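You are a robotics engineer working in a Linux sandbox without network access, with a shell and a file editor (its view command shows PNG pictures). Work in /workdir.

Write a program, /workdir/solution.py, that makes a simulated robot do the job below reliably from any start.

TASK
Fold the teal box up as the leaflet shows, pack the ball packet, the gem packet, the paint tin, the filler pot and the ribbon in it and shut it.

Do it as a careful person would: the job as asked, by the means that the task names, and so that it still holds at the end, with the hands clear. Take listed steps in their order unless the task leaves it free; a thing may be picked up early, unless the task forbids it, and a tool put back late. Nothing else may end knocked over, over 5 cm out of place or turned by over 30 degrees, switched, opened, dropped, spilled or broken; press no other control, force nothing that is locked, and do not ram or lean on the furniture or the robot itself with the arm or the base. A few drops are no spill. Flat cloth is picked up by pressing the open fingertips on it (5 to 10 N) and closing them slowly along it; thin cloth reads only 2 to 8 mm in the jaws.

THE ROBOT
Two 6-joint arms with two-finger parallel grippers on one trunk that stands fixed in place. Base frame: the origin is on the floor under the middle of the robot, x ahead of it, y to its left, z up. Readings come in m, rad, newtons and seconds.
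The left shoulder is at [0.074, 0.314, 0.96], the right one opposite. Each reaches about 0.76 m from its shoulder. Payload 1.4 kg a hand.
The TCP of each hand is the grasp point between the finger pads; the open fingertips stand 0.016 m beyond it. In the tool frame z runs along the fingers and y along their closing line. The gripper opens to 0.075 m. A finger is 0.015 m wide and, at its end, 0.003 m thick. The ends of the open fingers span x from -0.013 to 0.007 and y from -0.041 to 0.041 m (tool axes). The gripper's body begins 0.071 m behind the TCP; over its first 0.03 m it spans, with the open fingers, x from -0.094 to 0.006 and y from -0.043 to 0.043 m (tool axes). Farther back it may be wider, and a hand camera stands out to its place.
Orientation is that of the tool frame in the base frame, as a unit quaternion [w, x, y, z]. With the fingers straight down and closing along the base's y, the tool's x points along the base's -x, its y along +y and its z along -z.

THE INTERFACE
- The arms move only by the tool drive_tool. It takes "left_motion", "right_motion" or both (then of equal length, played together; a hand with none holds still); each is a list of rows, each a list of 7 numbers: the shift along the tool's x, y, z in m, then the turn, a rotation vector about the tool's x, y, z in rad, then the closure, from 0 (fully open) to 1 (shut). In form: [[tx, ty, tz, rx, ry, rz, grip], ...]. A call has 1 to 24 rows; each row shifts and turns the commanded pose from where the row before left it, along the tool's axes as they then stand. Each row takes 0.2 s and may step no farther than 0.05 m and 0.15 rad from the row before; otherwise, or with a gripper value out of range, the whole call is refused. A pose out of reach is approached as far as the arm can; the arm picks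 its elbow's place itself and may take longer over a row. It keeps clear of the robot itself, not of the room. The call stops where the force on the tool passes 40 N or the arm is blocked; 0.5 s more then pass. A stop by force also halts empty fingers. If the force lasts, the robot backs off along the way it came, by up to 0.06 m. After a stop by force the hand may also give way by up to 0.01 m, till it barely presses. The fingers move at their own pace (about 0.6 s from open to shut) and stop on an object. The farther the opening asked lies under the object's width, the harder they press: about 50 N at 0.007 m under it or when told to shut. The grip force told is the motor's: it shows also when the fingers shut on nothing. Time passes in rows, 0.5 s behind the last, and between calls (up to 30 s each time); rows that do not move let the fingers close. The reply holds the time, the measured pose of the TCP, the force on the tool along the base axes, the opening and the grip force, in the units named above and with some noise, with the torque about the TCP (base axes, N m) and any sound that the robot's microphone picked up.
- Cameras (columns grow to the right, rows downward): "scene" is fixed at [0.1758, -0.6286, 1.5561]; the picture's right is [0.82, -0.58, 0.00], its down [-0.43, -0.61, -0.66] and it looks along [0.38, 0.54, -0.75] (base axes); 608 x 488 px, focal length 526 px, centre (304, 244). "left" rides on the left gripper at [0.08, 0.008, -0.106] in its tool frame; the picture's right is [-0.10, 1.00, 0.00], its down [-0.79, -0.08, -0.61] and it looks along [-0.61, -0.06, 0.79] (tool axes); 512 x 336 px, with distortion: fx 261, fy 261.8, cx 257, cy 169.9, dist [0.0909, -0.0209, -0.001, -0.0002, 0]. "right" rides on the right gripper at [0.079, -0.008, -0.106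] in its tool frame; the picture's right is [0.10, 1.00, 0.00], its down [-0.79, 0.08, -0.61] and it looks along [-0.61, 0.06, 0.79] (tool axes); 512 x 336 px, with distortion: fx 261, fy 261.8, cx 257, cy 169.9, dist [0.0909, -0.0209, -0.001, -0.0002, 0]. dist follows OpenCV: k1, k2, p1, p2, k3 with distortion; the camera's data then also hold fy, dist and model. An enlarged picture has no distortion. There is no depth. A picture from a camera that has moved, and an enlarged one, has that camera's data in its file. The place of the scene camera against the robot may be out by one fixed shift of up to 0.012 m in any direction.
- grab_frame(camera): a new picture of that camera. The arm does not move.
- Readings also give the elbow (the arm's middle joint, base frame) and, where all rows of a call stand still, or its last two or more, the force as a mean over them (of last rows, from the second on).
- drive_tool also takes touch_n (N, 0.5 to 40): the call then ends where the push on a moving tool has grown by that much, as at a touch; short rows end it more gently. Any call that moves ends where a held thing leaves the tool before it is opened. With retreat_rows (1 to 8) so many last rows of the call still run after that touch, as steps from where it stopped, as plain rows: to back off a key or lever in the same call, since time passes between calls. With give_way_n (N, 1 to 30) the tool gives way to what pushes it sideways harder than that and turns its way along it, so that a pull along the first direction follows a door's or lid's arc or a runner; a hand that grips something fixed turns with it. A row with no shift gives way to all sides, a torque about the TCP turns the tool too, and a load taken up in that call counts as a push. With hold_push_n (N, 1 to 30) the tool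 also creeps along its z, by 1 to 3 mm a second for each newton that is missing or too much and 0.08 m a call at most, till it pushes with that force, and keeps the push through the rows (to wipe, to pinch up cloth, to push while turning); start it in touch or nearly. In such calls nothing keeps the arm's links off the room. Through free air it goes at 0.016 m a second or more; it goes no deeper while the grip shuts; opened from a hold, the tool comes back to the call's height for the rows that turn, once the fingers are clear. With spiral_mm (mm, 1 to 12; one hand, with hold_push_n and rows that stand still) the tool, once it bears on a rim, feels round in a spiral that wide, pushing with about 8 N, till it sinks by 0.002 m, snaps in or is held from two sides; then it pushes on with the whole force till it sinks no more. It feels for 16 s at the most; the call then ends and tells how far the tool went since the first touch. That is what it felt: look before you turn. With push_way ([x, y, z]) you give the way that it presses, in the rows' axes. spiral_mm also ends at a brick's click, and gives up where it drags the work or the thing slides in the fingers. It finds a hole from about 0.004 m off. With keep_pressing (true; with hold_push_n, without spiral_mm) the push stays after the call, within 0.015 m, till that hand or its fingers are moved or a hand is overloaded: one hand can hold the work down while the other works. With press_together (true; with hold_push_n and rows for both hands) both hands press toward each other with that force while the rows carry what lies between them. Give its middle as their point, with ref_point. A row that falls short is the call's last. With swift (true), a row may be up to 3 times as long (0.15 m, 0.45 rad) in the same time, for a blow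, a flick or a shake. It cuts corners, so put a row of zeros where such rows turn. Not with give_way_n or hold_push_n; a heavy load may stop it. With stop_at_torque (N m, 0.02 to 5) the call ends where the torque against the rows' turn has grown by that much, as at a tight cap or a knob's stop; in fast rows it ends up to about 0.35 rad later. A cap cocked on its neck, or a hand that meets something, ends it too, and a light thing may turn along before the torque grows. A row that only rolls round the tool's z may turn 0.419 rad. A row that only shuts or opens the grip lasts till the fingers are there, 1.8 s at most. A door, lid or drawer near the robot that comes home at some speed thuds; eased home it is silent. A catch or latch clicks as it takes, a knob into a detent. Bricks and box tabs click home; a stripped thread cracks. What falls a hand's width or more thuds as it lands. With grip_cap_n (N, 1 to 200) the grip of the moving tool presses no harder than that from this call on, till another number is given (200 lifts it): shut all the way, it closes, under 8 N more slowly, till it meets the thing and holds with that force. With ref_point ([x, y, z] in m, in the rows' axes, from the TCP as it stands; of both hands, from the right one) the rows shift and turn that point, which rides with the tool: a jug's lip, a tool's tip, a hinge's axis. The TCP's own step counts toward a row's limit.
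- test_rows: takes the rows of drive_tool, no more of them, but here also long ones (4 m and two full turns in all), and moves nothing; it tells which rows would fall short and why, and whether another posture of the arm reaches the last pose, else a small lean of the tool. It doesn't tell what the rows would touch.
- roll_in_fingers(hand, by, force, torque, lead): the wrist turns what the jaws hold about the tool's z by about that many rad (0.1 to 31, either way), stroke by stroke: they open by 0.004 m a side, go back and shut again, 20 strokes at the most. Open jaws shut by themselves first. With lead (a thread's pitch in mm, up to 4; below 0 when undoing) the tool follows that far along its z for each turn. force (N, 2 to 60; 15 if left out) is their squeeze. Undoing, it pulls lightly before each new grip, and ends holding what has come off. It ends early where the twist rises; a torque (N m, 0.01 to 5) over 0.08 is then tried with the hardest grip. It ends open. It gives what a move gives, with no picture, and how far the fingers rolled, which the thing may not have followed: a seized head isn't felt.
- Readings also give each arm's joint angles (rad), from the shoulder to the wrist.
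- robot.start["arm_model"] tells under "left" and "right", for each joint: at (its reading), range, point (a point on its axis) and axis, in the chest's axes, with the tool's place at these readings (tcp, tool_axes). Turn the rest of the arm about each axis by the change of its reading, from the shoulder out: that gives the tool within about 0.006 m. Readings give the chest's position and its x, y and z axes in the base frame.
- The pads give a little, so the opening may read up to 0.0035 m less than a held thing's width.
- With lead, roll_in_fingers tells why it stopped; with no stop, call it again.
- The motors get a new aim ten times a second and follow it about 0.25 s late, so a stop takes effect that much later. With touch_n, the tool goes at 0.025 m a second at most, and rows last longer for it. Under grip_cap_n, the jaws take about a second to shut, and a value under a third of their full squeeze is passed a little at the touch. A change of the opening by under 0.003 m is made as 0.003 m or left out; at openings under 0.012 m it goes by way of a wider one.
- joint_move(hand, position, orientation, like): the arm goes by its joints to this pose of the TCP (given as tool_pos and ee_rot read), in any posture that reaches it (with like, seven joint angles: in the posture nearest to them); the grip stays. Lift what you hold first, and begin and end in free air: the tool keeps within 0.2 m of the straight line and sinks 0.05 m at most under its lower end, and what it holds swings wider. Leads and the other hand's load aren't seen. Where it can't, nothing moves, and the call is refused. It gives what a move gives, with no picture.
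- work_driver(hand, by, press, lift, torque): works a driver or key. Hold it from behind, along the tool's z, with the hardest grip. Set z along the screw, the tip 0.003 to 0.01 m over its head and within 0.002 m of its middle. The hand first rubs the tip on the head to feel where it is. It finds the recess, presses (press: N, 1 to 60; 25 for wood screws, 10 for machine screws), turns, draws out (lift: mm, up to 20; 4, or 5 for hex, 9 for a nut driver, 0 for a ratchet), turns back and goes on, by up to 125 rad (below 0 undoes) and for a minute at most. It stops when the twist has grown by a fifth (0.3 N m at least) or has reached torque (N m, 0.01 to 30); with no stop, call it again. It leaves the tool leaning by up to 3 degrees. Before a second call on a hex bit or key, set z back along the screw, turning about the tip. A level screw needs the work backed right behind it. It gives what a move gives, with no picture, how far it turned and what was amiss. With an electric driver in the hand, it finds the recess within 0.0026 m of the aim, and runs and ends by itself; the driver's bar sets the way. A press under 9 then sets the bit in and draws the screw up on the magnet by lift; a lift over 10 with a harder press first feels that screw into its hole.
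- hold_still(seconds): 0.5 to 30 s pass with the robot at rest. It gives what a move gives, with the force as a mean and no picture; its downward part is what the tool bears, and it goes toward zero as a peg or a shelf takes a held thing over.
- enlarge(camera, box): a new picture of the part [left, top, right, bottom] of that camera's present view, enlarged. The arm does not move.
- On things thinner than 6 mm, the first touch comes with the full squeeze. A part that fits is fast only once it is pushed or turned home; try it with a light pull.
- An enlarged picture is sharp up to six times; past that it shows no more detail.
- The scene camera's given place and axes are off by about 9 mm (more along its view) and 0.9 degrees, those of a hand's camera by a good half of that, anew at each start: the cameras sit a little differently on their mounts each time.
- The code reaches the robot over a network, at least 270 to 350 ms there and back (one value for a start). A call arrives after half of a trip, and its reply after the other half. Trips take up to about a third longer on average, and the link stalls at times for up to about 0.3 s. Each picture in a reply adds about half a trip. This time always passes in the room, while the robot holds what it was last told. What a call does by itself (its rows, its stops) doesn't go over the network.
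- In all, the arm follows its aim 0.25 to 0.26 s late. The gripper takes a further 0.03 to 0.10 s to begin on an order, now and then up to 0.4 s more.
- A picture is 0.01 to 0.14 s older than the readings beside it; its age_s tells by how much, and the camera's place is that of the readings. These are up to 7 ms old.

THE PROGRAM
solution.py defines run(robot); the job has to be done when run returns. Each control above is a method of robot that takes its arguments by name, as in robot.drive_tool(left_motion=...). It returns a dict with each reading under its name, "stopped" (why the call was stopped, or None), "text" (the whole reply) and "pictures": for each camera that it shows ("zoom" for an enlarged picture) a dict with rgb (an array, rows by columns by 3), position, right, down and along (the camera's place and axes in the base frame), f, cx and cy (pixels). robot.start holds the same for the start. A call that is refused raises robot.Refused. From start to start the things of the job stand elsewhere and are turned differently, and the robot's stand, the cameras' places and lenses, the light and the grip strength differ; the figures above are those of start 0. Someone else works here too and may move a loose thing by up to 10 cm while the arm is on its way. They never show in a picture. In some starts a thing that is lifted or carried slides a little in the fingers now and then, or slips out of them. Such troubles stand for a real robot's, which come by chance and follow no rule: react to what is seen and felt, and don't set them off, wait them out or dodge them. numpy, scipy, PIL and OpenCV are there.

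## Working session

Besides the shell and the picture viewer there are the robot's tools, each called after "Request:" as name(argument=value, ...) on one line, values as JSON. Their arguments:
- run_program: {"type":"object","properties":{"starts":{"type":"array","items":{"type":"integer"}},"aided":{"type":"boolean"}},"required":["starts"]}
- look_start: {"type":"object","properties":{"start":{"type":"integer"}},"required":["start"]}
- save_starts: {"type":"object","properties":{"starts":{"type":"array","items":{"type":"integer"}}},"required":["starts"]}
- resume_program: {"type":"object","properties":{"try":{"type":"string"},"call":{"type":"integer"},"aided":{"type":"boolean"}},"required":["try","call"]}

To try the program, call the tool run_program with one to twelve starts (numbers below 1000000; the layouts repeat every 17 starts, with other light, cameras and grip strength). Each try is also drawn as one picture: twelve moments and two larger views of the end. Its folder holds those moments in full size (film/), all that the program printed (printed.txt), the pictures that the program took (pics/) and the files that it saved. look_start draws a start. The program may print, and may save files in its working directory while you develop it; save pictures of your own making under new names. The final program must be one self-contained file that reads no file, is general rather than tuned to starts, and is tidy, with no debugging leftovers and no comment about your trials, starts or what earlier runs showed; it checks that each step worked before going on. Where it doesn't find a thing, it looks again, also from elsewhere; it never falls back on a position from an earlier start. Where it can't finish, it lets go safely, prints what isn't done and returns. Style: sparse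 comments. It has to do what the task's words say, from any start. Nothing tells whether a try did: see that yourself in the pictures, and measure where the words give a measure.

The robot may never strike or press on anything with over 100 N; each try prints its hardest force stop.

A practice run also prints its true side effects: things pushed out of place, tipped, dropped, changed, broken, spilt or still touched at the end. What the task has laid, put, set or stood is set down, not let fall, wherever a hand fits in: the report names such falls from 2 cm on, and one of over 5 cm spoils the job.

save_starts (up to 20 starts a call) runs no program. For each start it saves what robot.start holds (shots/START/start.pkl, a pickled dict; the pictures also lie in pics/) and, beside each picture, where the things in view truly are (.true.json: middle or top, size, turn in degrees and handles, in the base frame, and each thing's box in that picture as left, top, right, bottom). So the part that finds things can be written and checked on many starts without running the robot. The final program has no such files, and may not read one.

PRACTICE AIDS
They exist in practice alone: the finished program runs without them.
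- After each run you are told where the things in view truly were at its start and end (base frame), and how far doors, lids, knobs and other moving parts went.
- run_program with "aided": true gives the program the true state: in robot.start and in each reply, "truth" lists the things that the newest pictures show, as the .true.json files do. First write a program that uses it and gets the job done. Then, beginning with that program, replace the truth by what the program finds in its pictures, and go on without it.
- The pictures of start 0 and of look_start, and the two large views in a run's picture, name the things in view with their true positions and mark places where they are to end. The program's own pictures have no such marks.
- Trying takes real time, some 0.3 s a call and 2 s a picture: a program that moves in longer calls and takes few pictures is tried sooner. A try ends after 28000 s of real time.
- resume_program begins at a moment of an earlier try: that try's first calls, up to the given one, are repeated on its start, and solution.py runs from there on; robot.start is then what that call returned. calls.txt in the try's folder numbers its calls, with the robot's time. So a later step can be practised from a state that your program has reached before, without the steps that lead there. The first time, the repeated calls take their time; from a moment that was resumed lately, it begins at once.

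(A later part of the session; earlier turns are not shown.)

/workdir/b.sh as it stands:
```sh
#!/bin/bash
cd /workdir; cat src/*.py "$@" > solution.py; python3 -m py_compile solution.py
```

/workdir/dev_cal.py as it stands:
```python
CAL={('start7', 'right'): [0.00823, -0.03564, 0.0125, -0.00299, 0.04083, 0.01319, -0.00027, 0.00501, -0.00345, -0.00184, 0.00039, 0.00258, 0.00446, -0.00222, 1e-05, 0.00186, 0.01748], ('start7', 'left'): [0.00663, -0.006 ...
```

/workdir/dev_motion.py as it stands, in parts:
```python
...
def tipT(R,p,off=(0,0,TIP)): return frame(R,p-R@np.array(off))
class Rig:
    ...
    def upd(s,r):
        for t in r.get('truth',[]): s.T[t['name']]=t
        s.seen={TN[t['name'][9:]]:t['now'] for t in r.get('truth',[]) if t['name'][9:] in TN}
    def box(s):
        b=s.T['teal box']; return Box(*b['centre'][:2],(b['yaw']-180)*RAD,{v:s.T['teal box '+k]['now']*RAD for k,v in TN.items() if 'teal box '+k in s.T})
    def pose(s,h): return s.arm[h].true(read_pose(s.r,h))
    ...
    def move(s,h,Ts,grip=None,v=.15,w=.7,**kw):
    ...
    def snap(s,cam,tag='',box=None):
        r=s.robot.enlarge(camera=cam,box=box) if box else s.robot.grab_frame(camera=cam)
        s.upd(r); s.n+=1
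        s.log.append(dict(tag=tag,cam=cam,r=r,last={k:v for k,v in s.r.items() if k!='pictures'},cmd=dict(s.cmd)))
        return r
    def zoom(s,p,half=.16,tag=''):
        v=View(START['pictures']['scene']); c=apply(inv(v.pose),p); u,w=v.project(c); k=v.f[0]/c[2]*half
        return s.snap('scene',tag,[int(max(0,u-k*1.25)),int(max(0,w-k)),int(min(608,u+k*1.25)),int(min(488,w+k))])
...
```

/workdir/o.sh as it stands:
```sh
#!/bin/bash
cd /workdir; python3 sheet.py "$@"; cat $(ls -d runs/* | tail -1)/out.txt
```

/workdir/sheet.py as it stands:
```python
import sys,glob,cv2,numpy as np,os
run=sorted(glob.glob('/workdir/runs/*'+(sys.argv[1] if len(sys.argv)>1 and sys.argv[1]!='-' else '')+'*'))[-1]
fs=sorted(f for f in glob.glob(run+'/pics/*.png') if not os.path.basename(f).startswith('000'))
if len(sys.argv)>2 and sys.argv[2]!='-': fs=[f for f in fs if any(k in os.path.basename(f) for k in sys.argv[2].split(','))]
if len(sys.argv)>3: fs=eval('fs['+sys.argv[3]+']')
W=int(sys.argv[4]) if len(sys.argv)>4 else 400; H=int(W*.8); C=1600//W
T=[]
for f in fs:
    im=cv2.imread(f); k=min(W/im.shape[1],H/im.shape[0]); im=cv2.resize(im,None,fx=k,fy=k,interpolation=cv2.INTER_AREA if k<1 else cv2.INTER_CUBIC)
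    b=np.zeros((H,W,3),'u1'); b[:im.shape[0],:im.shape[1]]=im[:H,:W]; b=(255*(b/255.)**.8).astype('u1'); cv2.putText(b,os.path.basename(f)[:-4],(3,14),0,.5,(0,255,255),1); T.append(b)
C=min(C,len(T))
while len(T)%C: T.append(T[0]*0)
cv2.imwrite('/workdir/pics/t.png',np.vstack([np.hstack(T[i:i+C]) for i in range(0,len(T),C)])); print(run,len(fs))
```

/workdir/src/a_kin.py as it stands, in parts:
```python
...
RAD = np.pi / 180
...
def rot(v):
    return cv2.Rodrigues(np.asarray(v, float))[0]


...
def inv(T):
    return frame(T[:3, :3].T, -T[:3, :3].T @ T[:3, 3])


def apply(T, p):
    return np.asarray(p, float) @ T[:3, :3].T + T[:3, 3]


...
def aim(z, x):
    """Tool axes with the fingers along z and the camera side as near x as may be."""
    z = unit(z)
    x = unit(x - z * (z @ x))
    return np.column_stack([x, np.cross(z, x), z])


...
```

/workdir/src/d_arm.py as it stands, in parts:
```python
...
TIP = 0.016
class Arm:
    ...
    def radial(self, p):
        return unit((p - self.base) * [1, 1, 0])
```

View /workdir/pics/leaf.png

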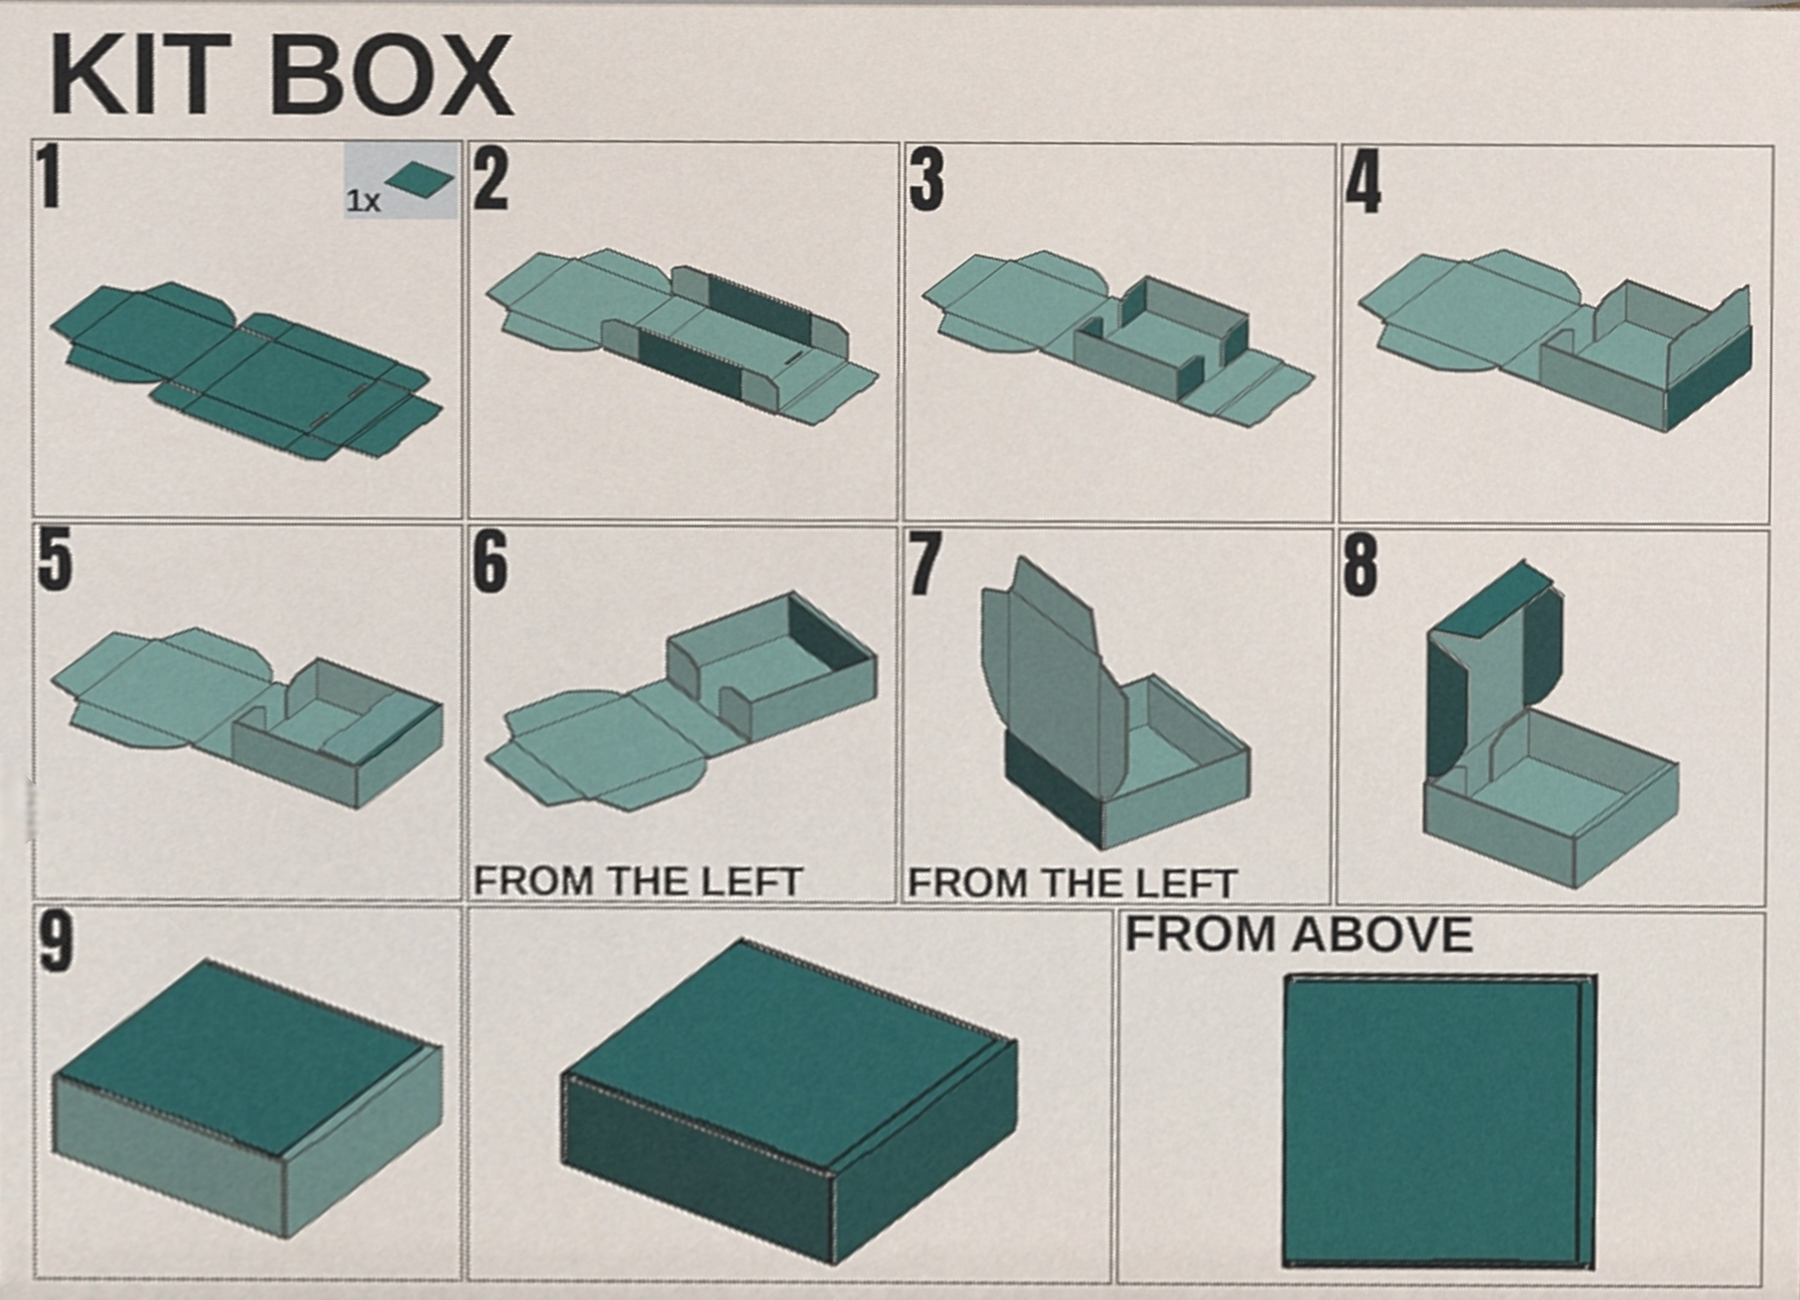

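```bash
cd /workdir; ./o.sh 010 - : 400
```

```text
/workdir/runs/010_start7 8
above #1 tip [-100.7   -9.6   11.7] F [-0.3, 0.0, 2.5] box [0.4, -0.177, 0.741] 173.0 0 {}
     tips [-138.2   -9.5   10.7] [-63.2  -9.8  12.7] w 75.0 0.1
z #2 tip [-100.5   -9.9   -0.6] F [-4.2, -0.9, 11.7] {}
     tips [-137.9   -9.8   -1.7] [-63.1 -10.1   0.6] w 74.80000000000001 0.0
shut #3 tip [-99.6 -10.2  -1. ] F [-3.5, -0.1, 12.6] {}
     tips [-134.6  -10.1   -2.4] [-64.7 -10.3   0.4] w 70.0 6.9
rho-1 #4 tip [-99.4 -10.3  -0.7] F [-5.3, 1.8, 11.9] {}
     tips [-134.4  -10.2   -1.7] [-64.5 -10.4   0.3] w 70.0 6.9
rho3 #5 tip [-99.4 -10.1   1.5] F [-5.2, -0.1, 8.7] {'near': 5}
     tips [-134.3  -10.     2.7] [-64.6 -10.2   0.4] w 69.7 6.5
rho8 #6 tip [-98.6  -9.9   5. ] F [-3.6, 1.0, 8.4] {'near': 12}
     tips [-133.1   -9.8    9.2] [-64.2  -9.9   0.7] w 69.4 4.8
rho15 #9 tip [-93.3  -9.3   7. ] F [-0.8, -0.9, 7.8] box [0.398, -0.177, 0.741] 173.0 0 {}
     tips [-118.8   -9.3   13.2] [-67.9  -9.3   0.8] w 52.400000000000006 0.0
rho22 #10 tip [-87.   -9.1   6.4] F [-4.7, -0.6, 5.6] box [0.395, -0.176, 0.741] 174.0 0 {}
     tips [-99.6  -9.1  11.4] [-74.3  -9.2   1.4] w 27.2 0.1
rho30 #11 tip [-80.8  -8.9   1.3] F [-2.1, 0.2, 2.9] box [0.393, -0.176, 0.741] 174.0 0 {}
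     tips [-80.8  -8.9   1.3] [-80.8  -8.9   1.3] w 0.0 0.0
rho38 #14 tip [-78.2  -9.9   0.7] F [-6.3, 0.5, 4.7] box [0.394, -0.176, 0.741] 174.0 0 {}
     tips [-78.2  -9.9   0.7] [-78.2  -9.9   0.7] w 0.0 0.1
margin right 0.01
rho45 #15 tip [-74.9  -9.6   0.6] F [-4.7, -0.1, 2.2] box [0.395, -0.177, 0.741] 174.0 0 {}
     tips [-74.9  -9.6   0.6] [-74.9  -9.6   0.6] w 0.0 0.1
open #18 tip [-92.8  -7.3  28.5] F [6.7, 3.0, 2.7] box [0.398, -0.177, 0.741] 174.0 0 {}
     tips [-118.4   -6.3   55.4] [-67.3  -8.3   1.7] w 74.2 0.0
margin right -0.0
  ! right hand out of reach, approached as far as the arm can: row 1 (row 1: joint 4 at its end (1 is at the shoulder); short by 0.005 m and 0.0 rad)
up #19 tip [-91.2  -9.6  41.8] F [2.8, 1.4, -2.5] box [0.398, -0.177, 0.742] 174.0 0 {}
     tips [-117.4   -9.2   68.3] [-65.  -10.   15.3] w 74.5 0.0
later #21 tip [-91.3  -9.7  41.8] F [1.9, -0.4, -1.6] {}
     tips [-117.4   -9.4   68.3] [-65.1 -10.   15.3] w 74.5 0.1
```

View /workdir/pics/t.png

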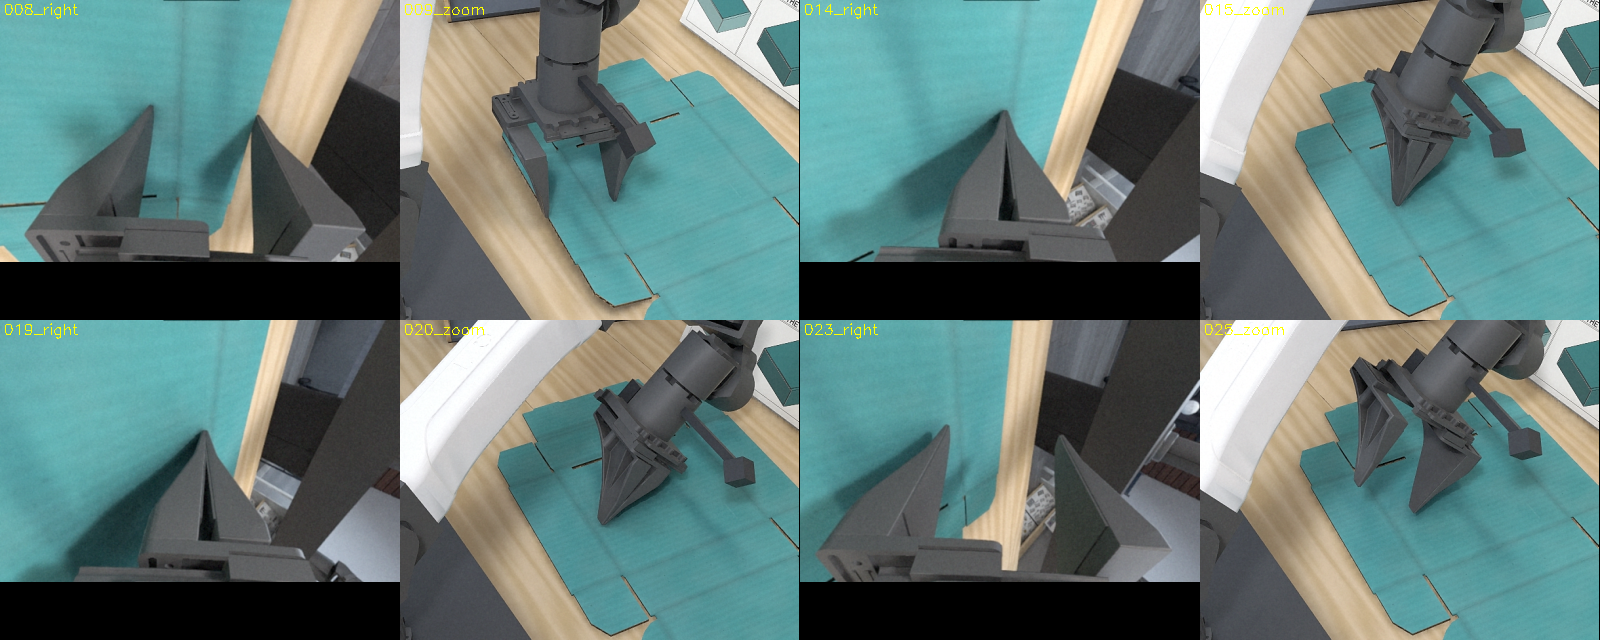

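```bash
cd /workdir; cat > exp.py <<'E'
@quiet
def run(robot):
    g=Rig(robot); h='right'
    for cap,press,xa0 in((10,-25,-76),(15,-30,-76),(10,-25,-66)):
        B=g.box().pose; Rb=B[:3,:3]; P=lambda *p: apply(B,np.array(p)/1e3)
        def hand(rho,w,xa,z,s=-1):
            R=Rb@rot(Y*(-s)*rho*RAD)@aim(-Z,-Y)
            side=np.sign(R[:,1]@Rb[:,0])*-s
            return tipT(R,P(xa,-10,z),(0,side*w/2e3,TIP))
        def say(t):
            g.say(t,h,B); T=inv(B)@g.pose(h); w=g.r[h+'_gripper_width']
            print('     tips',apply(T,[0,w/2,TIP])*1e3,apply(T,[0,-w/2,TIP])*1e3,'w %.1f'%(w*1e3),g.r[h+'_gripper_force'])
        print('=====',cap,press,xa0)
        w0=135+xa0; w1=w0+6; gr=1-w1/75
        g.move(h,[hand(-2,w1,xa0,60),hand(-2,w1,xa0,10),],grip=gr,grip_cap_n=200)
        g.move(h,hand(-2,w1,xa0,press),v=.03); say('z')
        g.move(h,hand(-2,w0,xa0-3,press),grip=1,v=.03,grip_cap_n=cap); say('shut')
        for rho in(-1,4,8,12,16,22,30,38):
            w=g.r[h+'_gripper_width']*1e3; xa=apply(inv(B)@g.pose(h),[0,-w/2e3,TIP])[0]*1e3 if rho<0 else xa
            if w<w0-12: break
            g.move(h,hand(rho,w,xa,press),w=.2); say('rho%d'%rho)
        else:
            g.snap(h); g.zoom(P(-60,0,30))
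        g.move(h,hand(rho,w,xa,-5))
        g.move(h,hand(rho,75,xa+5,5),grip=0,grip_cap_n=200); say('open')
        g.move(h,[hand(rho,75,xa,20),hand(0,75,xa,70)],grip=0); say('up')
        g.snap(h)
        if g.seen.get('near',0)>3: break
    g.r=robot.hold_still(seconds=10); g.upd(g.r); say('later')
E
./b.sh dev_cal.py dev_start.py dev_motion.py exp.py
```

```text
(no output)
```

Request:
run_program(starts=[7], aided=true)

```text
start 7: the program ran to its end; ended at 36 s after 14 calls; force stops 0; side effects: none; picture: runs/011_start7/film.png
truly, at the start (base frame, m): teal box middle [0.4, -0.177, 0.741], turned 173.0 degrees; ball packet middle [0.422, 0.274, 0.758], turned 70.0 degrees; teal box inside top [0.4, -0.179, 0.743], turned 173.0 degrees; gem packet middle [0.511, 0.283, 0.757], turned 70.0 degrees; paint tin middle [0.561, 0.179, 0.758], turned 70.0 degrees; filler pot middle [0.589, 0.254, 0.758], turned 70.0 degrees; ribbon middle [0.483, 0.208, 0.757], turned 70.0 degrees; teal box right front ear middle [0.306, -0.053, 0.741], turned to -0.0 degrees (shut 90.0, open 0.0); teal box right side middle [0.292, -0.165, 0.741], turned to -0.0 degrees (shut 90.0, open 0.0); teal box front wall middle [0.413, -0.065, 0.741], turned to -0.0 degrees (shut 90.0, open 0.0); teal box wall top middle [0.417, -0.035, 0.741], turned to -0.0 degrees (shut 90.0, open 0.0); teal box inner wall middle [0.42, -0.006, 0.741], turned to -0.0 degrees (shut 90.0, open 0.0); supplies board middle [0.486, 0.25, 0.758], turned 70.0 degrees; teal box right back ear middle [0.279, -0.276, 0.741], turned to 0.0 degrees (shut 90.0, open 0.0); teal box back wall middle [0.386, -0.29, 0.741], turned to -0.0 degrees (shut 90.0, open 0.0); teal box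 left front ear middle [0.52, -0.078, 0.741], turned to -0.0 degrees (shut 90.0, open 0.0)
truly, at the end (base frame, m): teal box middle [0.398, -0.177, 0.742], turned 173.0 degrees; ball packet middle [0.422, 0.274, 0.758], turned 70.0 degrees; teal box inside top [0.398, -0.179, 0.743], turned 173.0 degrees; gem packet middle [0.511, 0.283, 0.757], turned 70.0 degrees; paint tin middle [0.561, 0.179, 0.758], turned 70.0 degrees; filler pot middle [0.589, 0.254, 0.758], turned 70.0 degrees; ribbon middle [0.483, 0.208, 0.757], turned 70.0 degrees; teal box right side middle [0.291, -0.164, 0.745], turned to 6.8 degrees (shut 90.0, open 0.0); teal box right back ear middle [0.277, -0.276, 0.745], turned to 0.0 degrees (shut 90.0, open 0.0); teal box right front ear middle [0.304, -0.052, 0.745], turned to 0.0 degrees (shut 90.0, open 0.0); teal box back wall middle [0.384, -0.289, 0.742], turned to 0.0 degrees (shut 90.0, open 0.0); teal box front wall middle [0.411, -0.065, 0.742], turned to 0.0 degrees (shut 90.0, open 0.0); teal box wall top middle [0.415, -0.035, 0.742], turned to -0.0 degrees (shut 90.0, open 0.0); teal box right lid wing middle [0.274, -0.388, 0.742], turned to 0.0 degrees (shut 90.0, open 0.0); teal box inner wall middle [0.419, -0.006, 0.742], turned to -0.0 degrees (shut 90.0, open 0.0); teal box left side middle [0.505, -0.19, 0.742], turned to 0.0 degrees (shut 90.0, open 0.0)
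truly, parts that move: teal box right front ear turns from 90 (shut) to 0 (open) degrees: -0 at the start, -0 to -0 on the way, 0 at the end; teal box right side turns from 90 (shut) to 0 (open) degrees: -0 at the start, -0 to 21.2 on the way, 6.8 at the end; teal box front wall turns from 90 (shut) to 0 (open) degrees: -0 at the start, -0 to -0 on the way, 0 at the end; teal box wall top turns from 90 (shut) to 0 (open) degrees: -0 at the start, -0 to -0 on the way, -0 at the end; teal box inner wall turns from 90 (shut) to 0 (open) degrees: -0 at the start, -0 to -0 on the way, -0 at the end; teal box right back ear turns from 90 (shut) to 0 (open) degrees: 0 at the start, 0 to 0 on the way, 0 at the end; teal box back wall turns from 90 (shut) to 0 (open) degrees: -0 at the start, -0 to -0 on the way, 0 at the end; teal box left front ear turns from 90 (shut) to 0 (open) degrees: -0 at the start, -0 to -0 on the way, -0 at the end
```

```bash
cd /workdir; ./o.sh
```

```text
/workdir/runs/011_start7 1
===== 10 -25 -76
z #2 tip [-106.5   -9.4   -1.5] F [-3.5, -0.7, 24.9] box [0.4, -0.177, 0.741] 173.0 0 {}
     tips [-138.8   -9.3   -3. ] [-74.2  -9.5  -0.1] w 64.7 0.0
shut #3 tip [-106.2   -9.5   -1.5] F [-4.4, 0.4, 24.0] box [0.398, -0.177, 0.741] 173.0 0 {}
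     tips [-135.8   -9.4   -2.9] [-76.5  -9.6  -0.2] w 59.4 7.7
rho-1 #4 tip [-105.8   -9.6   -1.4] F [-6.5, 4.1, 23.6] {}
     tips [-135.5   -9.5   -2.4] [-76.1  -9.7  -0.4] w 59.4 7.9
rho4 #5 tip [-105.5   -9.4    1.3] F [-6.2, 1.8, 20.8] {'near': 6}
     tips [-135.1   -9.3    3. ] [-75.8  -9.5  -0.4] w 59.4 6.7
rho8 #6 tip [-105.9   -9.4    3.7] F [-4.3, 3.2, 20.3] box [0.399, -0.177, 0.741] 173.0 0 {'near': 11}
     tips [-134.2   -9.3    7.5] [-77.6  -9.5  -0.1] w 57.1 10.4
rho12 #7 tip [-105.2   -9.1    5.6] F [-4.1, 0.0, 19.5] {'near': 16}
     tips [-133.    -9.    11.3] [-77.4  -9.2  -0.2] w 56.8 8.8
rho16 #8 tip [-104.2   -9.3    8. ] F [-4.2, 1.6, 15.4] {'near': 21}
     tips [-131.3   -9.2   15.9] [-77.   -9.4   0. ] w 56.6 8.2
rho22 #9 tip [-100.3   -9.1    7.1] F [0.3, 0.9, 12.6] box [0.401, -0.177, 0.742] 173.0 0 {'near': 6}
     tips [-118.    -8.9   14.1] [-82.6  -9.3  -0. ] w 38.1 0.0
open #11 tip [-104.3  -12.1   22.3] F [0.0, -0.2, -0.6] box [0.398, -0.177, 0.742] 173.0 0 {'near': 6}
     tips [-136.7  -12.1   41. ] [-71.9 -12.1   3.6] w 74.8 0.1
up #12 tip [-113.1   -9.9   69.7] F [3.0, 2.5, -0.8] {'near': 6}
     tips [-150.5   -9.8   70. ] [-75.7 -10.   69.5] w 74.8 0.0
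later #13 tip [-113.7  -10.1   69.6] F [1.6, 0.9, -0.5] {'near': 6}
     tips [-151.1  -10.1   70. ] [-76.3 -10.1  69.3] w 74.8 0.1
```

```bash
cd /workdir
cat > exp.py <<'E'
@quiet
def run(robot):
    g=Rig(robot); h='right'
    g.snap('scene')
    for cap,press,xa0 in((10,-28,-68),):
        B=g.box().pose; Rb=B[:3,:3]; P=lambda *p: apply(B,np.array(p)/1e3)
        def hand(rho,w,xa,z,s=-1):
            R=Rb@rot(Y*(-s)*rho*RAD)@aim(-Z,-Y)
            side=np.sign(R[:,1]@Rb[:,0])*-s
            return tipT(R,P(xa,-10,z),(0,side*w/2e3,TIP))
        def say(t):
            g.say(t,h,B); T=inv(B)@g.pose(h); w=g.r[h+'_gripper_width']
            print('     tips',apply(T,[0,w/2,TIP])*1e3,apply(T,[0,-w/2,TIP])*1e3,'w %.1f'%(w*1e3),g.r[h+'_gripper_force'])
        print('=====',cap,press,xa0)
        w0=135+xa0; w1=w0+6; gr=1-w1/75
        g.move(h,[hand(-2,w1,xa0,60),hand(-2,w1,xa0,10),],grip=gr,grip_cap_n=200)
        g.move(h,hand(-2,w1,xa0,press),v=.03); say('z')
        g.move(h,hand(-2,w0,xa0-3,press),grip=1,v=.03,grip_cap_n=cap); say('shut')
        for rho in(-1,4,8,12,16,20,25,30,35):
            w=g.r[h+'_gripper_width']*1e3; xa=apply(inv(B)@g.pose(h),[0,-w/2e3,TIP])[0]*1e3 if rho<0 else xa
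            if w<w0-25: break
            g.move(h,hand(rho,w,xa,press),w=.2); say('rho%d'%rho)
            if rho in(8,16,25,35): g.snap(h,box=[170,80,380,230])
        else:
            g.snap(h); g.zoom(P(-60,0,30))
        g.move(h,hand(rho,w,xa,-5))
        g.move(h,hand(rho,75,xa+5,5),grip=0,grip_cap_n=200); say('open')
        g.move(h,[hand(rho,75,xa,20),hand(0,75,xa,70)],grip=0); say('up')
        g.snap(h)
    g.r=robot.hold_still(seconds=10); g.upd(g.r); say('later')
E
./b.sh dev_cal.py dev_start.py dev_motion.py exp.py
```

```text
(no output)
```

Request:
resume_program(try="011_start7", call=14, aided=true)

```text
start 7: the program ran to its end; ended at 74 s after 19 calls; force stops 0; side effects: none; picture: runs/012_start7/film.png
truly, at the start (base frame, m): teal box middle [0.4, -0.177, 0.741], turned 173.0 degrees; ball packet middle [0.422, 0.274, 0.758], turned 70.0 degrees; teal box inside top [0.4, -0.179, 0.743], turned 173.0 degrees; gem packet middle [0.511, 0.283, 0.757], turned 70.0 degrees; paint tin middle [0.561, 0.179, 0.758], turned 70.0 degrees; filler pot middle [0.589, 0.254, 0.758], turned 70.0 degrees; ribbon middle [0.483, 0.208, 0.757], turned 70.0 degrees; teal box right front ear middle [0.306, -0.053, 0.741], turned to -0.0 degrees (shut 90.0, open 0.0); teal box right side middle [0.292, -0.165, 0.741], turned to -0.0 degrees (shut 90.0, open 0.0); teal box front wall middle [0.413, -0.065, 0.741], turned to -0.0 degrees (shut 90.0, open 0.0); teal box wall top middle [0.417, -0.035, 0.741], turned to -0.0 degrees (shut 90.0, open 0.0); teal box inner wall middle [0.42, -0.006, 0.741], turned to -0.0 degrees (shut 90.0, open 0.0); supplies board middle [0.486, 0.25, 0.758], turned 70.0 degrees; teal box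 right back ear middle [0.279, -0.276, 0.741], turned to 0.0 degrees (shut 90.0, open 0.0); teal box back wall middle [0.386, -0.29, 0.741], turned to -0.0 degrees (shut 90.0, open 0.0); teal box left front ear middle [0.52, -0.078, 0.741], turned to -0.0 degrees (shut 90.0, open 0.0)
truly, at the end (base frame, m): teal box middle [0.403, -0.18, 0.742], turned 173.0 degrees; ball packet middle [0.422, 0.274, 0.758], turned 70.0 degrees; teal box inside top [0.403, -0.182, 0.743], turned 173.0 degrees; gem packet middle [0.511, 0.283, 0.757], turned 70.0 degrees; paint tin middle [0.561, 0.179, 0.758], turned 70.0 degrees; filler pot middle [0.589, 0.254, 0.758], turned 70.0 degrees; ribbon middle [0.483, 0.208, 0.757], turned 70.0 degrees; teal box right side middle [0.296, -0.166, 0.745], turned to 8.2 degrees (shut 90.0, open 0.0); teal box right back ear middle [0.282, -0.278, 0.745], turned to 0.0 degrees (shut 90.0, open 0.0); teal box right front ear middle [0.311, -0.055, 0.745], turned to 0.0 degrees (shut 90.0, open 0.0); teal box back wall middle [0.388, -0.293, 0.741], turned to -0.0 degrees (shut 90.0, open 0.0); teal box front wall middle [0.417, -0.068, 0.742], turned to 0.0 degrees (shut 90.0, open 0.0); teal box wall top middle [0.421, -0.038, 0.742], turned to -0.0 degrees (shut 90.0, open 0.0); teal box inner wall middle [0.425, -0.009, 0.742], turned to -0.0 degrees (shut 90.0, open 0.0); teal box right lid wing middle [0.277, -0.391, 0.742], turned to 0.0 degrees (shut 90.0, open 0.0); teal box left side middle [0.51, -0.194, 0.742], turned to 0.0 degrees (shut 90.0, open 0.0)
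truly, parts that move: teal box right front ear turns from 90 (shut) to 0 (open) degrees: -0 at the start, -0 to -0 on the way, 0 at the end; teal box right side turns from 90 (shut) to 0 (open) degrees: -0 at the start, -0 to 25.2 on the way, 8.2 at the end; teal box front wall turns from 90 (shut) to 0 (open) degrees: -0 at the start, -0 to 0.1 on the way, 0 at the end; teal box wall top turns from 90 (shut) to 0 (open) degrees: -0 at the start, -0 to -0 on the way, -0 at the end; teal box inner wall turns from 90 (shut) to 0 (open) degrees: -0 at the start, -0 to -0 on the way, -0 at the end; teal box right back ear turns from 90 (shut) to 0 (open) degrees: 0 at the start, 0 to 0 on the way, 0 at the end; teal box back wall turns from 90 (shut) to 0 (open) degrees: -0 at the start, -0 to -0 on the way, -0 at the end; teal box left front ear turns from 90 (shut) to 0 (open) degrees: -0 at the start, -0 to -0 on the way, -0 at the end
```

```bash
cd /workdir; ./o.sh
```

```text
/workdir/runs/012_start7 5
===== 10 -28 -68
z #3 tip [-101.8   -9.1   -1.6] F [-3.6, -0.8, 28.7] box [0.398, -0.177, 0.741] 173.0 0 {'near': 6}
     tips [-139.1   -9.    -3.3] [-64.4  -9.1  -0. ] w 74.8 0.0
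shut #4 tip [-102.8   -9.6   -1.7] F [-4.1, 1.0, 27.2] box [0.395, -0.176, 0.741] 173.0 0 {'near': 6}
     tips [-136.9   -9.5   -3.1] [-68.7  -9.7  -0.3] w 68.3 9.8
rho-1 #5 tip [-102.6   -9.5   -1.8] F [-7.8, 2.2, 26.8] {'near': 6}
     tips [-136.8   -9.4   -3.1] [-68.5  -9.6  -0.5] w 68.3 9.2
rho4 #6 tip [-102.4   -9.3    1.3] F [-6.7, 2.3, 22.8] {'near': 13}
     tips [-136.2   -9.3    3. ] [-68.5  -9.3  -0.4] w 67.8 7.2
rho8 #7 tip [-102.7   -9.2    3.8] F [-5.3, 2.3, 21.5] {'near': 19}
     tips [-135.    -9.1    8. ] [-70.4  -9.3  -0.4] w 65.2 9.8
rho12 #9 tip [-101.9   -9.3    6.5] F [-4.7, 2.0, 19.1] box [0.395, -0.177, 0.741] 173.0 0 {'near': 25}
     tips [-133.5   -9.2   13.1] [-70.2  -9.4  -0.1] w 64.7 6.3
rho16 #10 tip [-102.1   -9.2    8.4] F [-2.3, 2.4, 17.4] box [0.396, -0.177, 0.741] 173.0 0 {'near': 23}
     tips [-130.8   -8.9   16.8] [-73.4  -9.6  -0.1] w 59.9 6.6
rho20 #12 tip [-97.9  -8.6   7.9] F [-2.8, 1.1, 15.4] box [0.398, -0.177, 0.741] 173.0 0 {'near': 8}
     tips [-118.6   -8.2   15.6] [-77.2  -9.    0.1] w 44.2 0.1
rho25 #13 tip [-90.5  -8.6   4.6] F [-1.2, -1.0, 10.0] box [0.396, -0.177, 0.741] 173.0 0 {'near': 8}
     tips [-99.7  -8.4   8.9] [-81.3  -8.7   0.2] w 20.4 0.0
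open #16 tip [-98.8 -10.   24. ] F [3.2, 1.0, -1.0] box [0.403, -0.18, 0.742] 173.0 0 {'near': 8}
     tips [-130.9   -9.7   43.5] [-66.8 -10.3   4.6] w 75.0 0.1
up #17 tip [-105.7   -9.1   68.1] F [0.0, -0.7, 0.8] {'near': 8}
     tips [-143.2   -8.9   68.1] [-68.2  -9.2  68.2] w 75.0 0.1
later #18 tip [-106.1   -8.6   68.6] F [1.9, 0.4, 0.0] {'near': 8}
     tips [-143.6   -8.6   68.5] [-68.6  -8.6  68.8] w 75.0 0.0
```

View /workdir/pics/t.png

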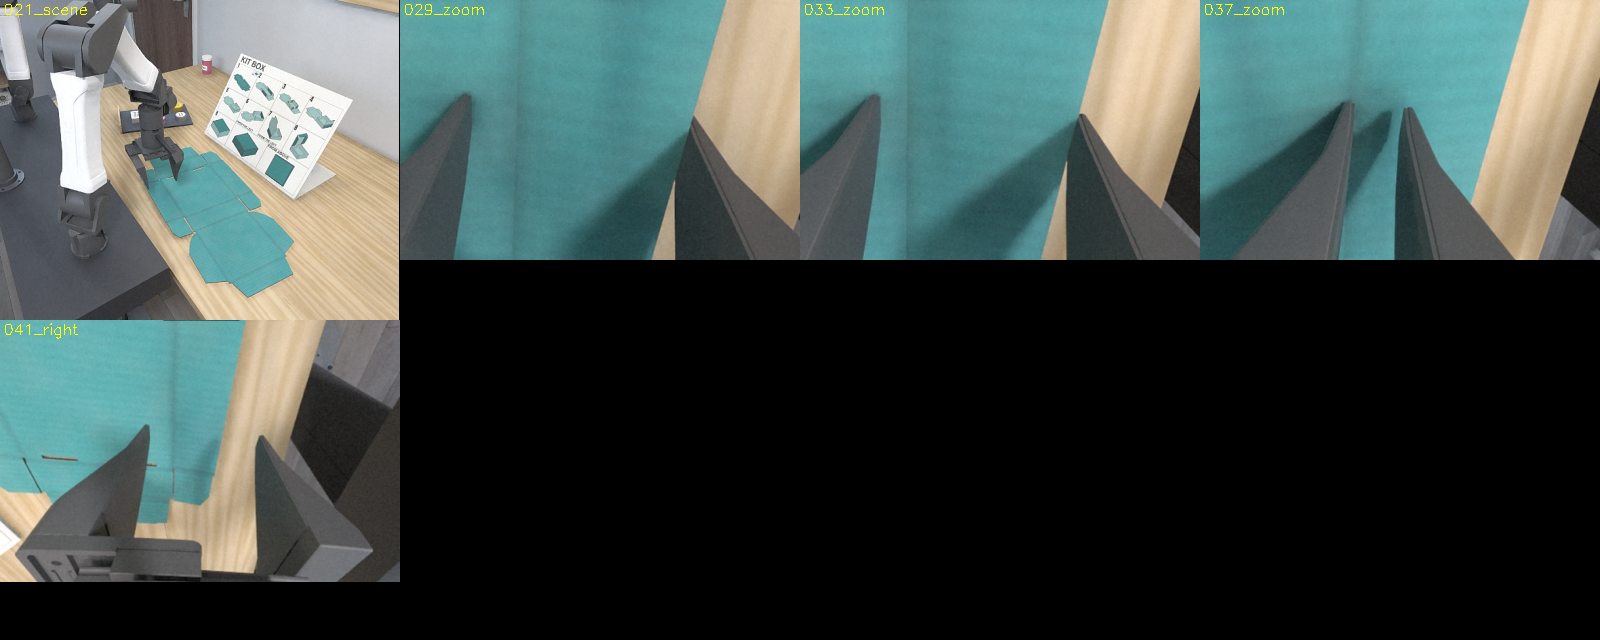

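```bash
cd /workdir
cat runs/012_start7/calls.txt | tail -5
cat > exp.py <<'E'
@quiet
def run(robot):
    g=Rig(robot); g.snap('scene')
    B=g.box().pose; Rb=B[:3,:3]; P=lambda *p: apply(B,np.array(p)/1e3)
    h='right'
    def hand(rho,x,z,w=75,y=-50):
        R=Rb@rot(Y*rho*RAD)@aim(-Z,-Y)
        side=-np.sign(R[:,1]@Rb[:,0])
        return tipT(R,P(x,y,z),(0,side*w/2e3,TIP))
    g.move(h,hand(-30,-150,50),grip=0)
    L='left'; p=P(25,60,0); r=g.arm[L].radial(p); R=aim(-Z*np.cos(.6)+r*np.sin(.6),-r)
    g.move(L,[tipT(R,p+Z*.15-r*.1),tipT(R,p+Z*.02)],grip=1,v=.25); g.move(L,tipT(R,p-Z*.035),v=.04); g.say('hold',L,B)
    B=g.box().pose; Rb=B[:3,:3]
    def say(t):
        g.say(t,h,B); T=inv(B)@g.pose(h); w=g.r[h+'_gripper_width']
        print('     tips',apply(T,[0,w/2,TIP])*1e3,'w %.1f'%(w*1e3),g.r[h+'_gripper_force'])
    g.move(h,[hand(-35,-145,10),hand(-35,-145,0.5)],v=.05); say('down')
    g.move(h,hand(-35,-128,1),v=.03); say('under')
    g.snap(h)
    arc=lambda a,r: (-81.5-r*np.cos(a*RAD)-1.4*np.sin(a*RAD),r*np.sin(a*RAD)-1.4*np.cos(a*RAD))
    last=0
    for a in(20,45,70,90,110,130):
        for b in range(last+10,a,10): g.move(h,hand(-35,*arc(b,43)),v=.06)
        g.move(h,hand(-35,*arc(a,43)),v=.06); say('push %d'%a)
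        if a in(90,130): g.zoom(P(-40,0,30))
        if a>20:
            g.move(h,[hand(-35,*arc(b,43)) for b in np.linspace(a,a*.15,8)],v=.06); say('   back'); last=int(a*.15)
        else: last=a
    g.zoom(P(-40,0,30))
    g.r=robot.hold_still(seconds=20); g.upd(g.r); say('later')
E
./b.sh dev_cal.py dev_start.py dev_motion.py exp.py
```

```text
29 59.1 s drive_tool
30 60.4 s drive_tool
31 62.2 s drive_tool
32 62.5 s grab_frame
33 73.5 s hold_still
```

Request:
resume_program(try="012_start7", call=33, aided=true)

```text
start 7: the program ran to its end; ended at 164 s after 58 calls; force stops 0; side effects: kit box is still touched; picture: runs/013_start7/film.png
truly, at the start (base frame, m): teal box middle [0.4, -0.177, 0.741], turned 173.0 degrees; ball packet middle [0.422, 0.274, 0.758], turned 70.0 degrees; teal box inside top [0.4, -0.179, 0.743], turned 173.0 degrees; gem packet middle [0.511, 0.283, 0.757], turned 70.0 degrees; paint tin middle [0.561, 0.179, 0.758], turned 70.0 degrees; filler pot middle [0.589, 0.254, 0.758], turned 70.0 degrees; ribbon middle [0.483, 0.208, 0.757], turned 70.0 degrees; teal box right front ear middle [0.306, -0.053, 0.741], turned to -0.0 degrees (shut 90.0, open 0.0); teal box right side middle [0.292, -0.165, 0.741], turned to -0.0 degrees (shut 90.0, open 0.0); teal box front wall middle [0.413, -0.065, 0.741], turned to -0.0 degrees (shut 90.0, open 0.0); teal box wall top middle [0.417, -0.035, 0.741], turned to -0.0 degrees (shut 90.0, open 0.0); teal box inner wall middle [0.42, -0.006, 0.741], turned to -0.0 degrees (shut 90.0, open 0.0); supplies board middle [0.486, 0.25, 0.758], turned 70.0 degrees; teal box right back ear middle [0.279, -0.276, 0.741], turned to 0.0 degrees (shut 90.0, open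 0.0); teal box back wall middle [0.386, -0.29, 0.741], turned to -0.0 degrees (shut 90.0, open 0.0); teal box left front ear middle [0.52, -0.078, 0.741], turned to -0.0 degrees (shut 90.0, open 0.0)
truly, at the end (base frame, m): teal box middle [0.417, -0.196, 0.741], turned 173.0 degrees; ball packet middle [0.422, 0.274, 0.758], turned 70.0 degrees; teal box inside top [0.417, -0.197, 0.743], turned 173.0 degrees; gem packet middle [0.511, 0.283, 0.757], turned 70.0 degrees; paint tin middle [0.561, 0.179, 0.758], turned 70.0 degrees; filler pot middle [0.589, 0.254, 0.758], turned 70.0 degrees; ribbon middle [0.483, 0.208, 0.757], turned 70.0 degrees; teal box front wall middle [0.432, -0.083, 0.742], turned to 0.0 degrees (shut 90.0, open 0.0); teal box right side middle [0.31, -0.182, 0.745], turned to 6.7 degrees (shut 90.0, open 0.0); teal box right back ear middle [0.295, -0.293, 0.745], turned to 0.0 degrees (shut 90.0, open 0.0); teal box wall top middle [0.435, -0.054, 0.742], turned to -0.0 degrees (shut 90.0, open 0.0); teal box left front ear middle [0.539, -0.098, 0.742], turned to 0.0 degrees (shut 90.0, open 0.0); teal box left side middle [0.524, -0.21, 0.742], turned to 0.0 degrees (shut 90.0, open 0.0); teal box inner wall middle [0.439, -0.024, 0.742], turned to -0.0 degrees (shut 90.0, open 0.0); teal box back wall middle [0.402, -0.308, 0.741], turned to -0.0 degrees (shut 90.0, open 0.0); teal box right front ear middle [0.325, -0.07, 0.745], turned to 0.0 degrees (shut 90.0, open 0.0)
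truly, parts that move: teal box right front ear turns from 90 (shut) to 0 (open) degrees: -0 at the start, -0 to -0 on the way, 0 at the end; teal box right side turns from 90 (shut) to 0 (open) degrees: -0 at the start, -0 to 25.2 on the way, 6.7 at the end; teal box front wall turns from 90 (shut) to 0 (open) degrees: -0 at the start, -0 to 0.1 on the way, 0 at the end; teal box wall top turns from 90 (shut) to 0 (open) degrees: -0 at the start, -0 to -0 on the way, -0 at the end; teal box inner wall turns from 90 (shut) to 0 (open) degrees: -0 at the start, -0 to -0 on the way, -0 at the end; teal box right back ear turns from 90 (shut) to 0 (open) degrees: 0 at the start, 0 to 0 on the way, 0 at the end; teal box back wall turns from 90 (shut) to 0 (open) degrees: -0 at the start, -0 to -0 on the way, -0 at the end; teal box left front ear turns from 90 (shut) to 0 (open) degrees: -0 at the start, -0 to -0 on the way, 0 at the end
```

```bash
cd /workdir; ./o.sh
```

```text
/workdir/runs/013_start7 5
hold #4 tip [41.6 45.6  1.7] F [-3.7, 3.1, 11.0] box [0.413, -0.192, 0.741] 171.0 0 {'near': 8}
down #5 tip [-113.4  -48.5   23.7] F [0.4, 1.1, 2.7] {'near': 8}
     tips [-144.2  -48.6    2.2] w 75.0 0.0
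under #6 tip [-99.2 -54.5  21.6] F [-1.9, 0.2, 0.6] box [0.414, -0.193, 0.741] 171.0 0 {'near': 8}
     tips [-130.1  -54.7    0.3] w 75.0 0.6
push 20 #9 tip [-97.6 -57.1  31.4] F [-1.0, 0.3, -2.9] box [0.416, -0.195, 0.741] 173.0 0 {'near': 11}
     tips [-128.8  -57.4   10.6] w 75.0 0.2
push 45 #12 tip [-83.  -53.1  51.3] F [-0.3, -0.3, -2.4] {'near': 10}
     tips [-113.7  -53.1   29.8] w 75.0 0.1
   back #13 tip [-92.6 -51.1  28.8] F [0.4, -0.7, 2.9] {'near': 5}
     tips [-123.2  -51.1    7.2] w 75.0 0.1
push 70 #20 tip [-68.5 -52.8  62.1] F [-0.6, 0.1, -0.7] {'near': 6}
     tips [-99.2 -52.8  40.5] w 75.0 0.0
   back #21 tip [-92.7 -51.2  31.4] F [1.1, -2.0, 2.3] {'near': 6}
     tips [-123.5  -51.2    9.9] w 75.0 0.2
push 90 #29 tip [-53.4 -53.8  66.5] F [-1.6, -0.3, 2.3] {'near': 6}
     tips [-84.1 -53.8  44.9] w 75.0 0.0
   back #31 tip [-91.2 -50.2  33. ] F [1.2, -1.1, 3.3] {'near': 6}
     tips [-121.8  -50.4   11.3] w 75.0 0.1
push 110 #41 tip [-38.2 -54.1  63.8] F [-3.0, -0.3, 0.9] {'near': 6}
     tips [-68.9 -54.2  42.3] w 75.0 0.0
   back #42 tip [-92.  -51.7  36. ] F [1.0, 1.1, 2.1] box [0.417, -0.195, 0.741] 173.0 0 {'near': 6}
     tips [-122.7  -51.9   14.5] w 75.0 0.0
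push 130 #54 tip [-27.1 -55.3  57.1] F [-0.8, -1.0, 1.0] {'near': 6}
     tips [-57.8 -55.4  35.6] w 75.0 0.0
   back #56 tip [-91.4 -52.5  36.6] F [0.6, -0.9, 1.7] {'near': 6}
     tips [-122.1  -52.7   15.1] w 75.0 0.1
later #57 tip [-91.9 -52.8  36.3] F [0.9, -0.4, 1.3] box [0.417, -0.196, 0.741] 173.0 0 {'near': 6}
     tips [-122.6  -53.    14.8] w 75.0 0.0
```

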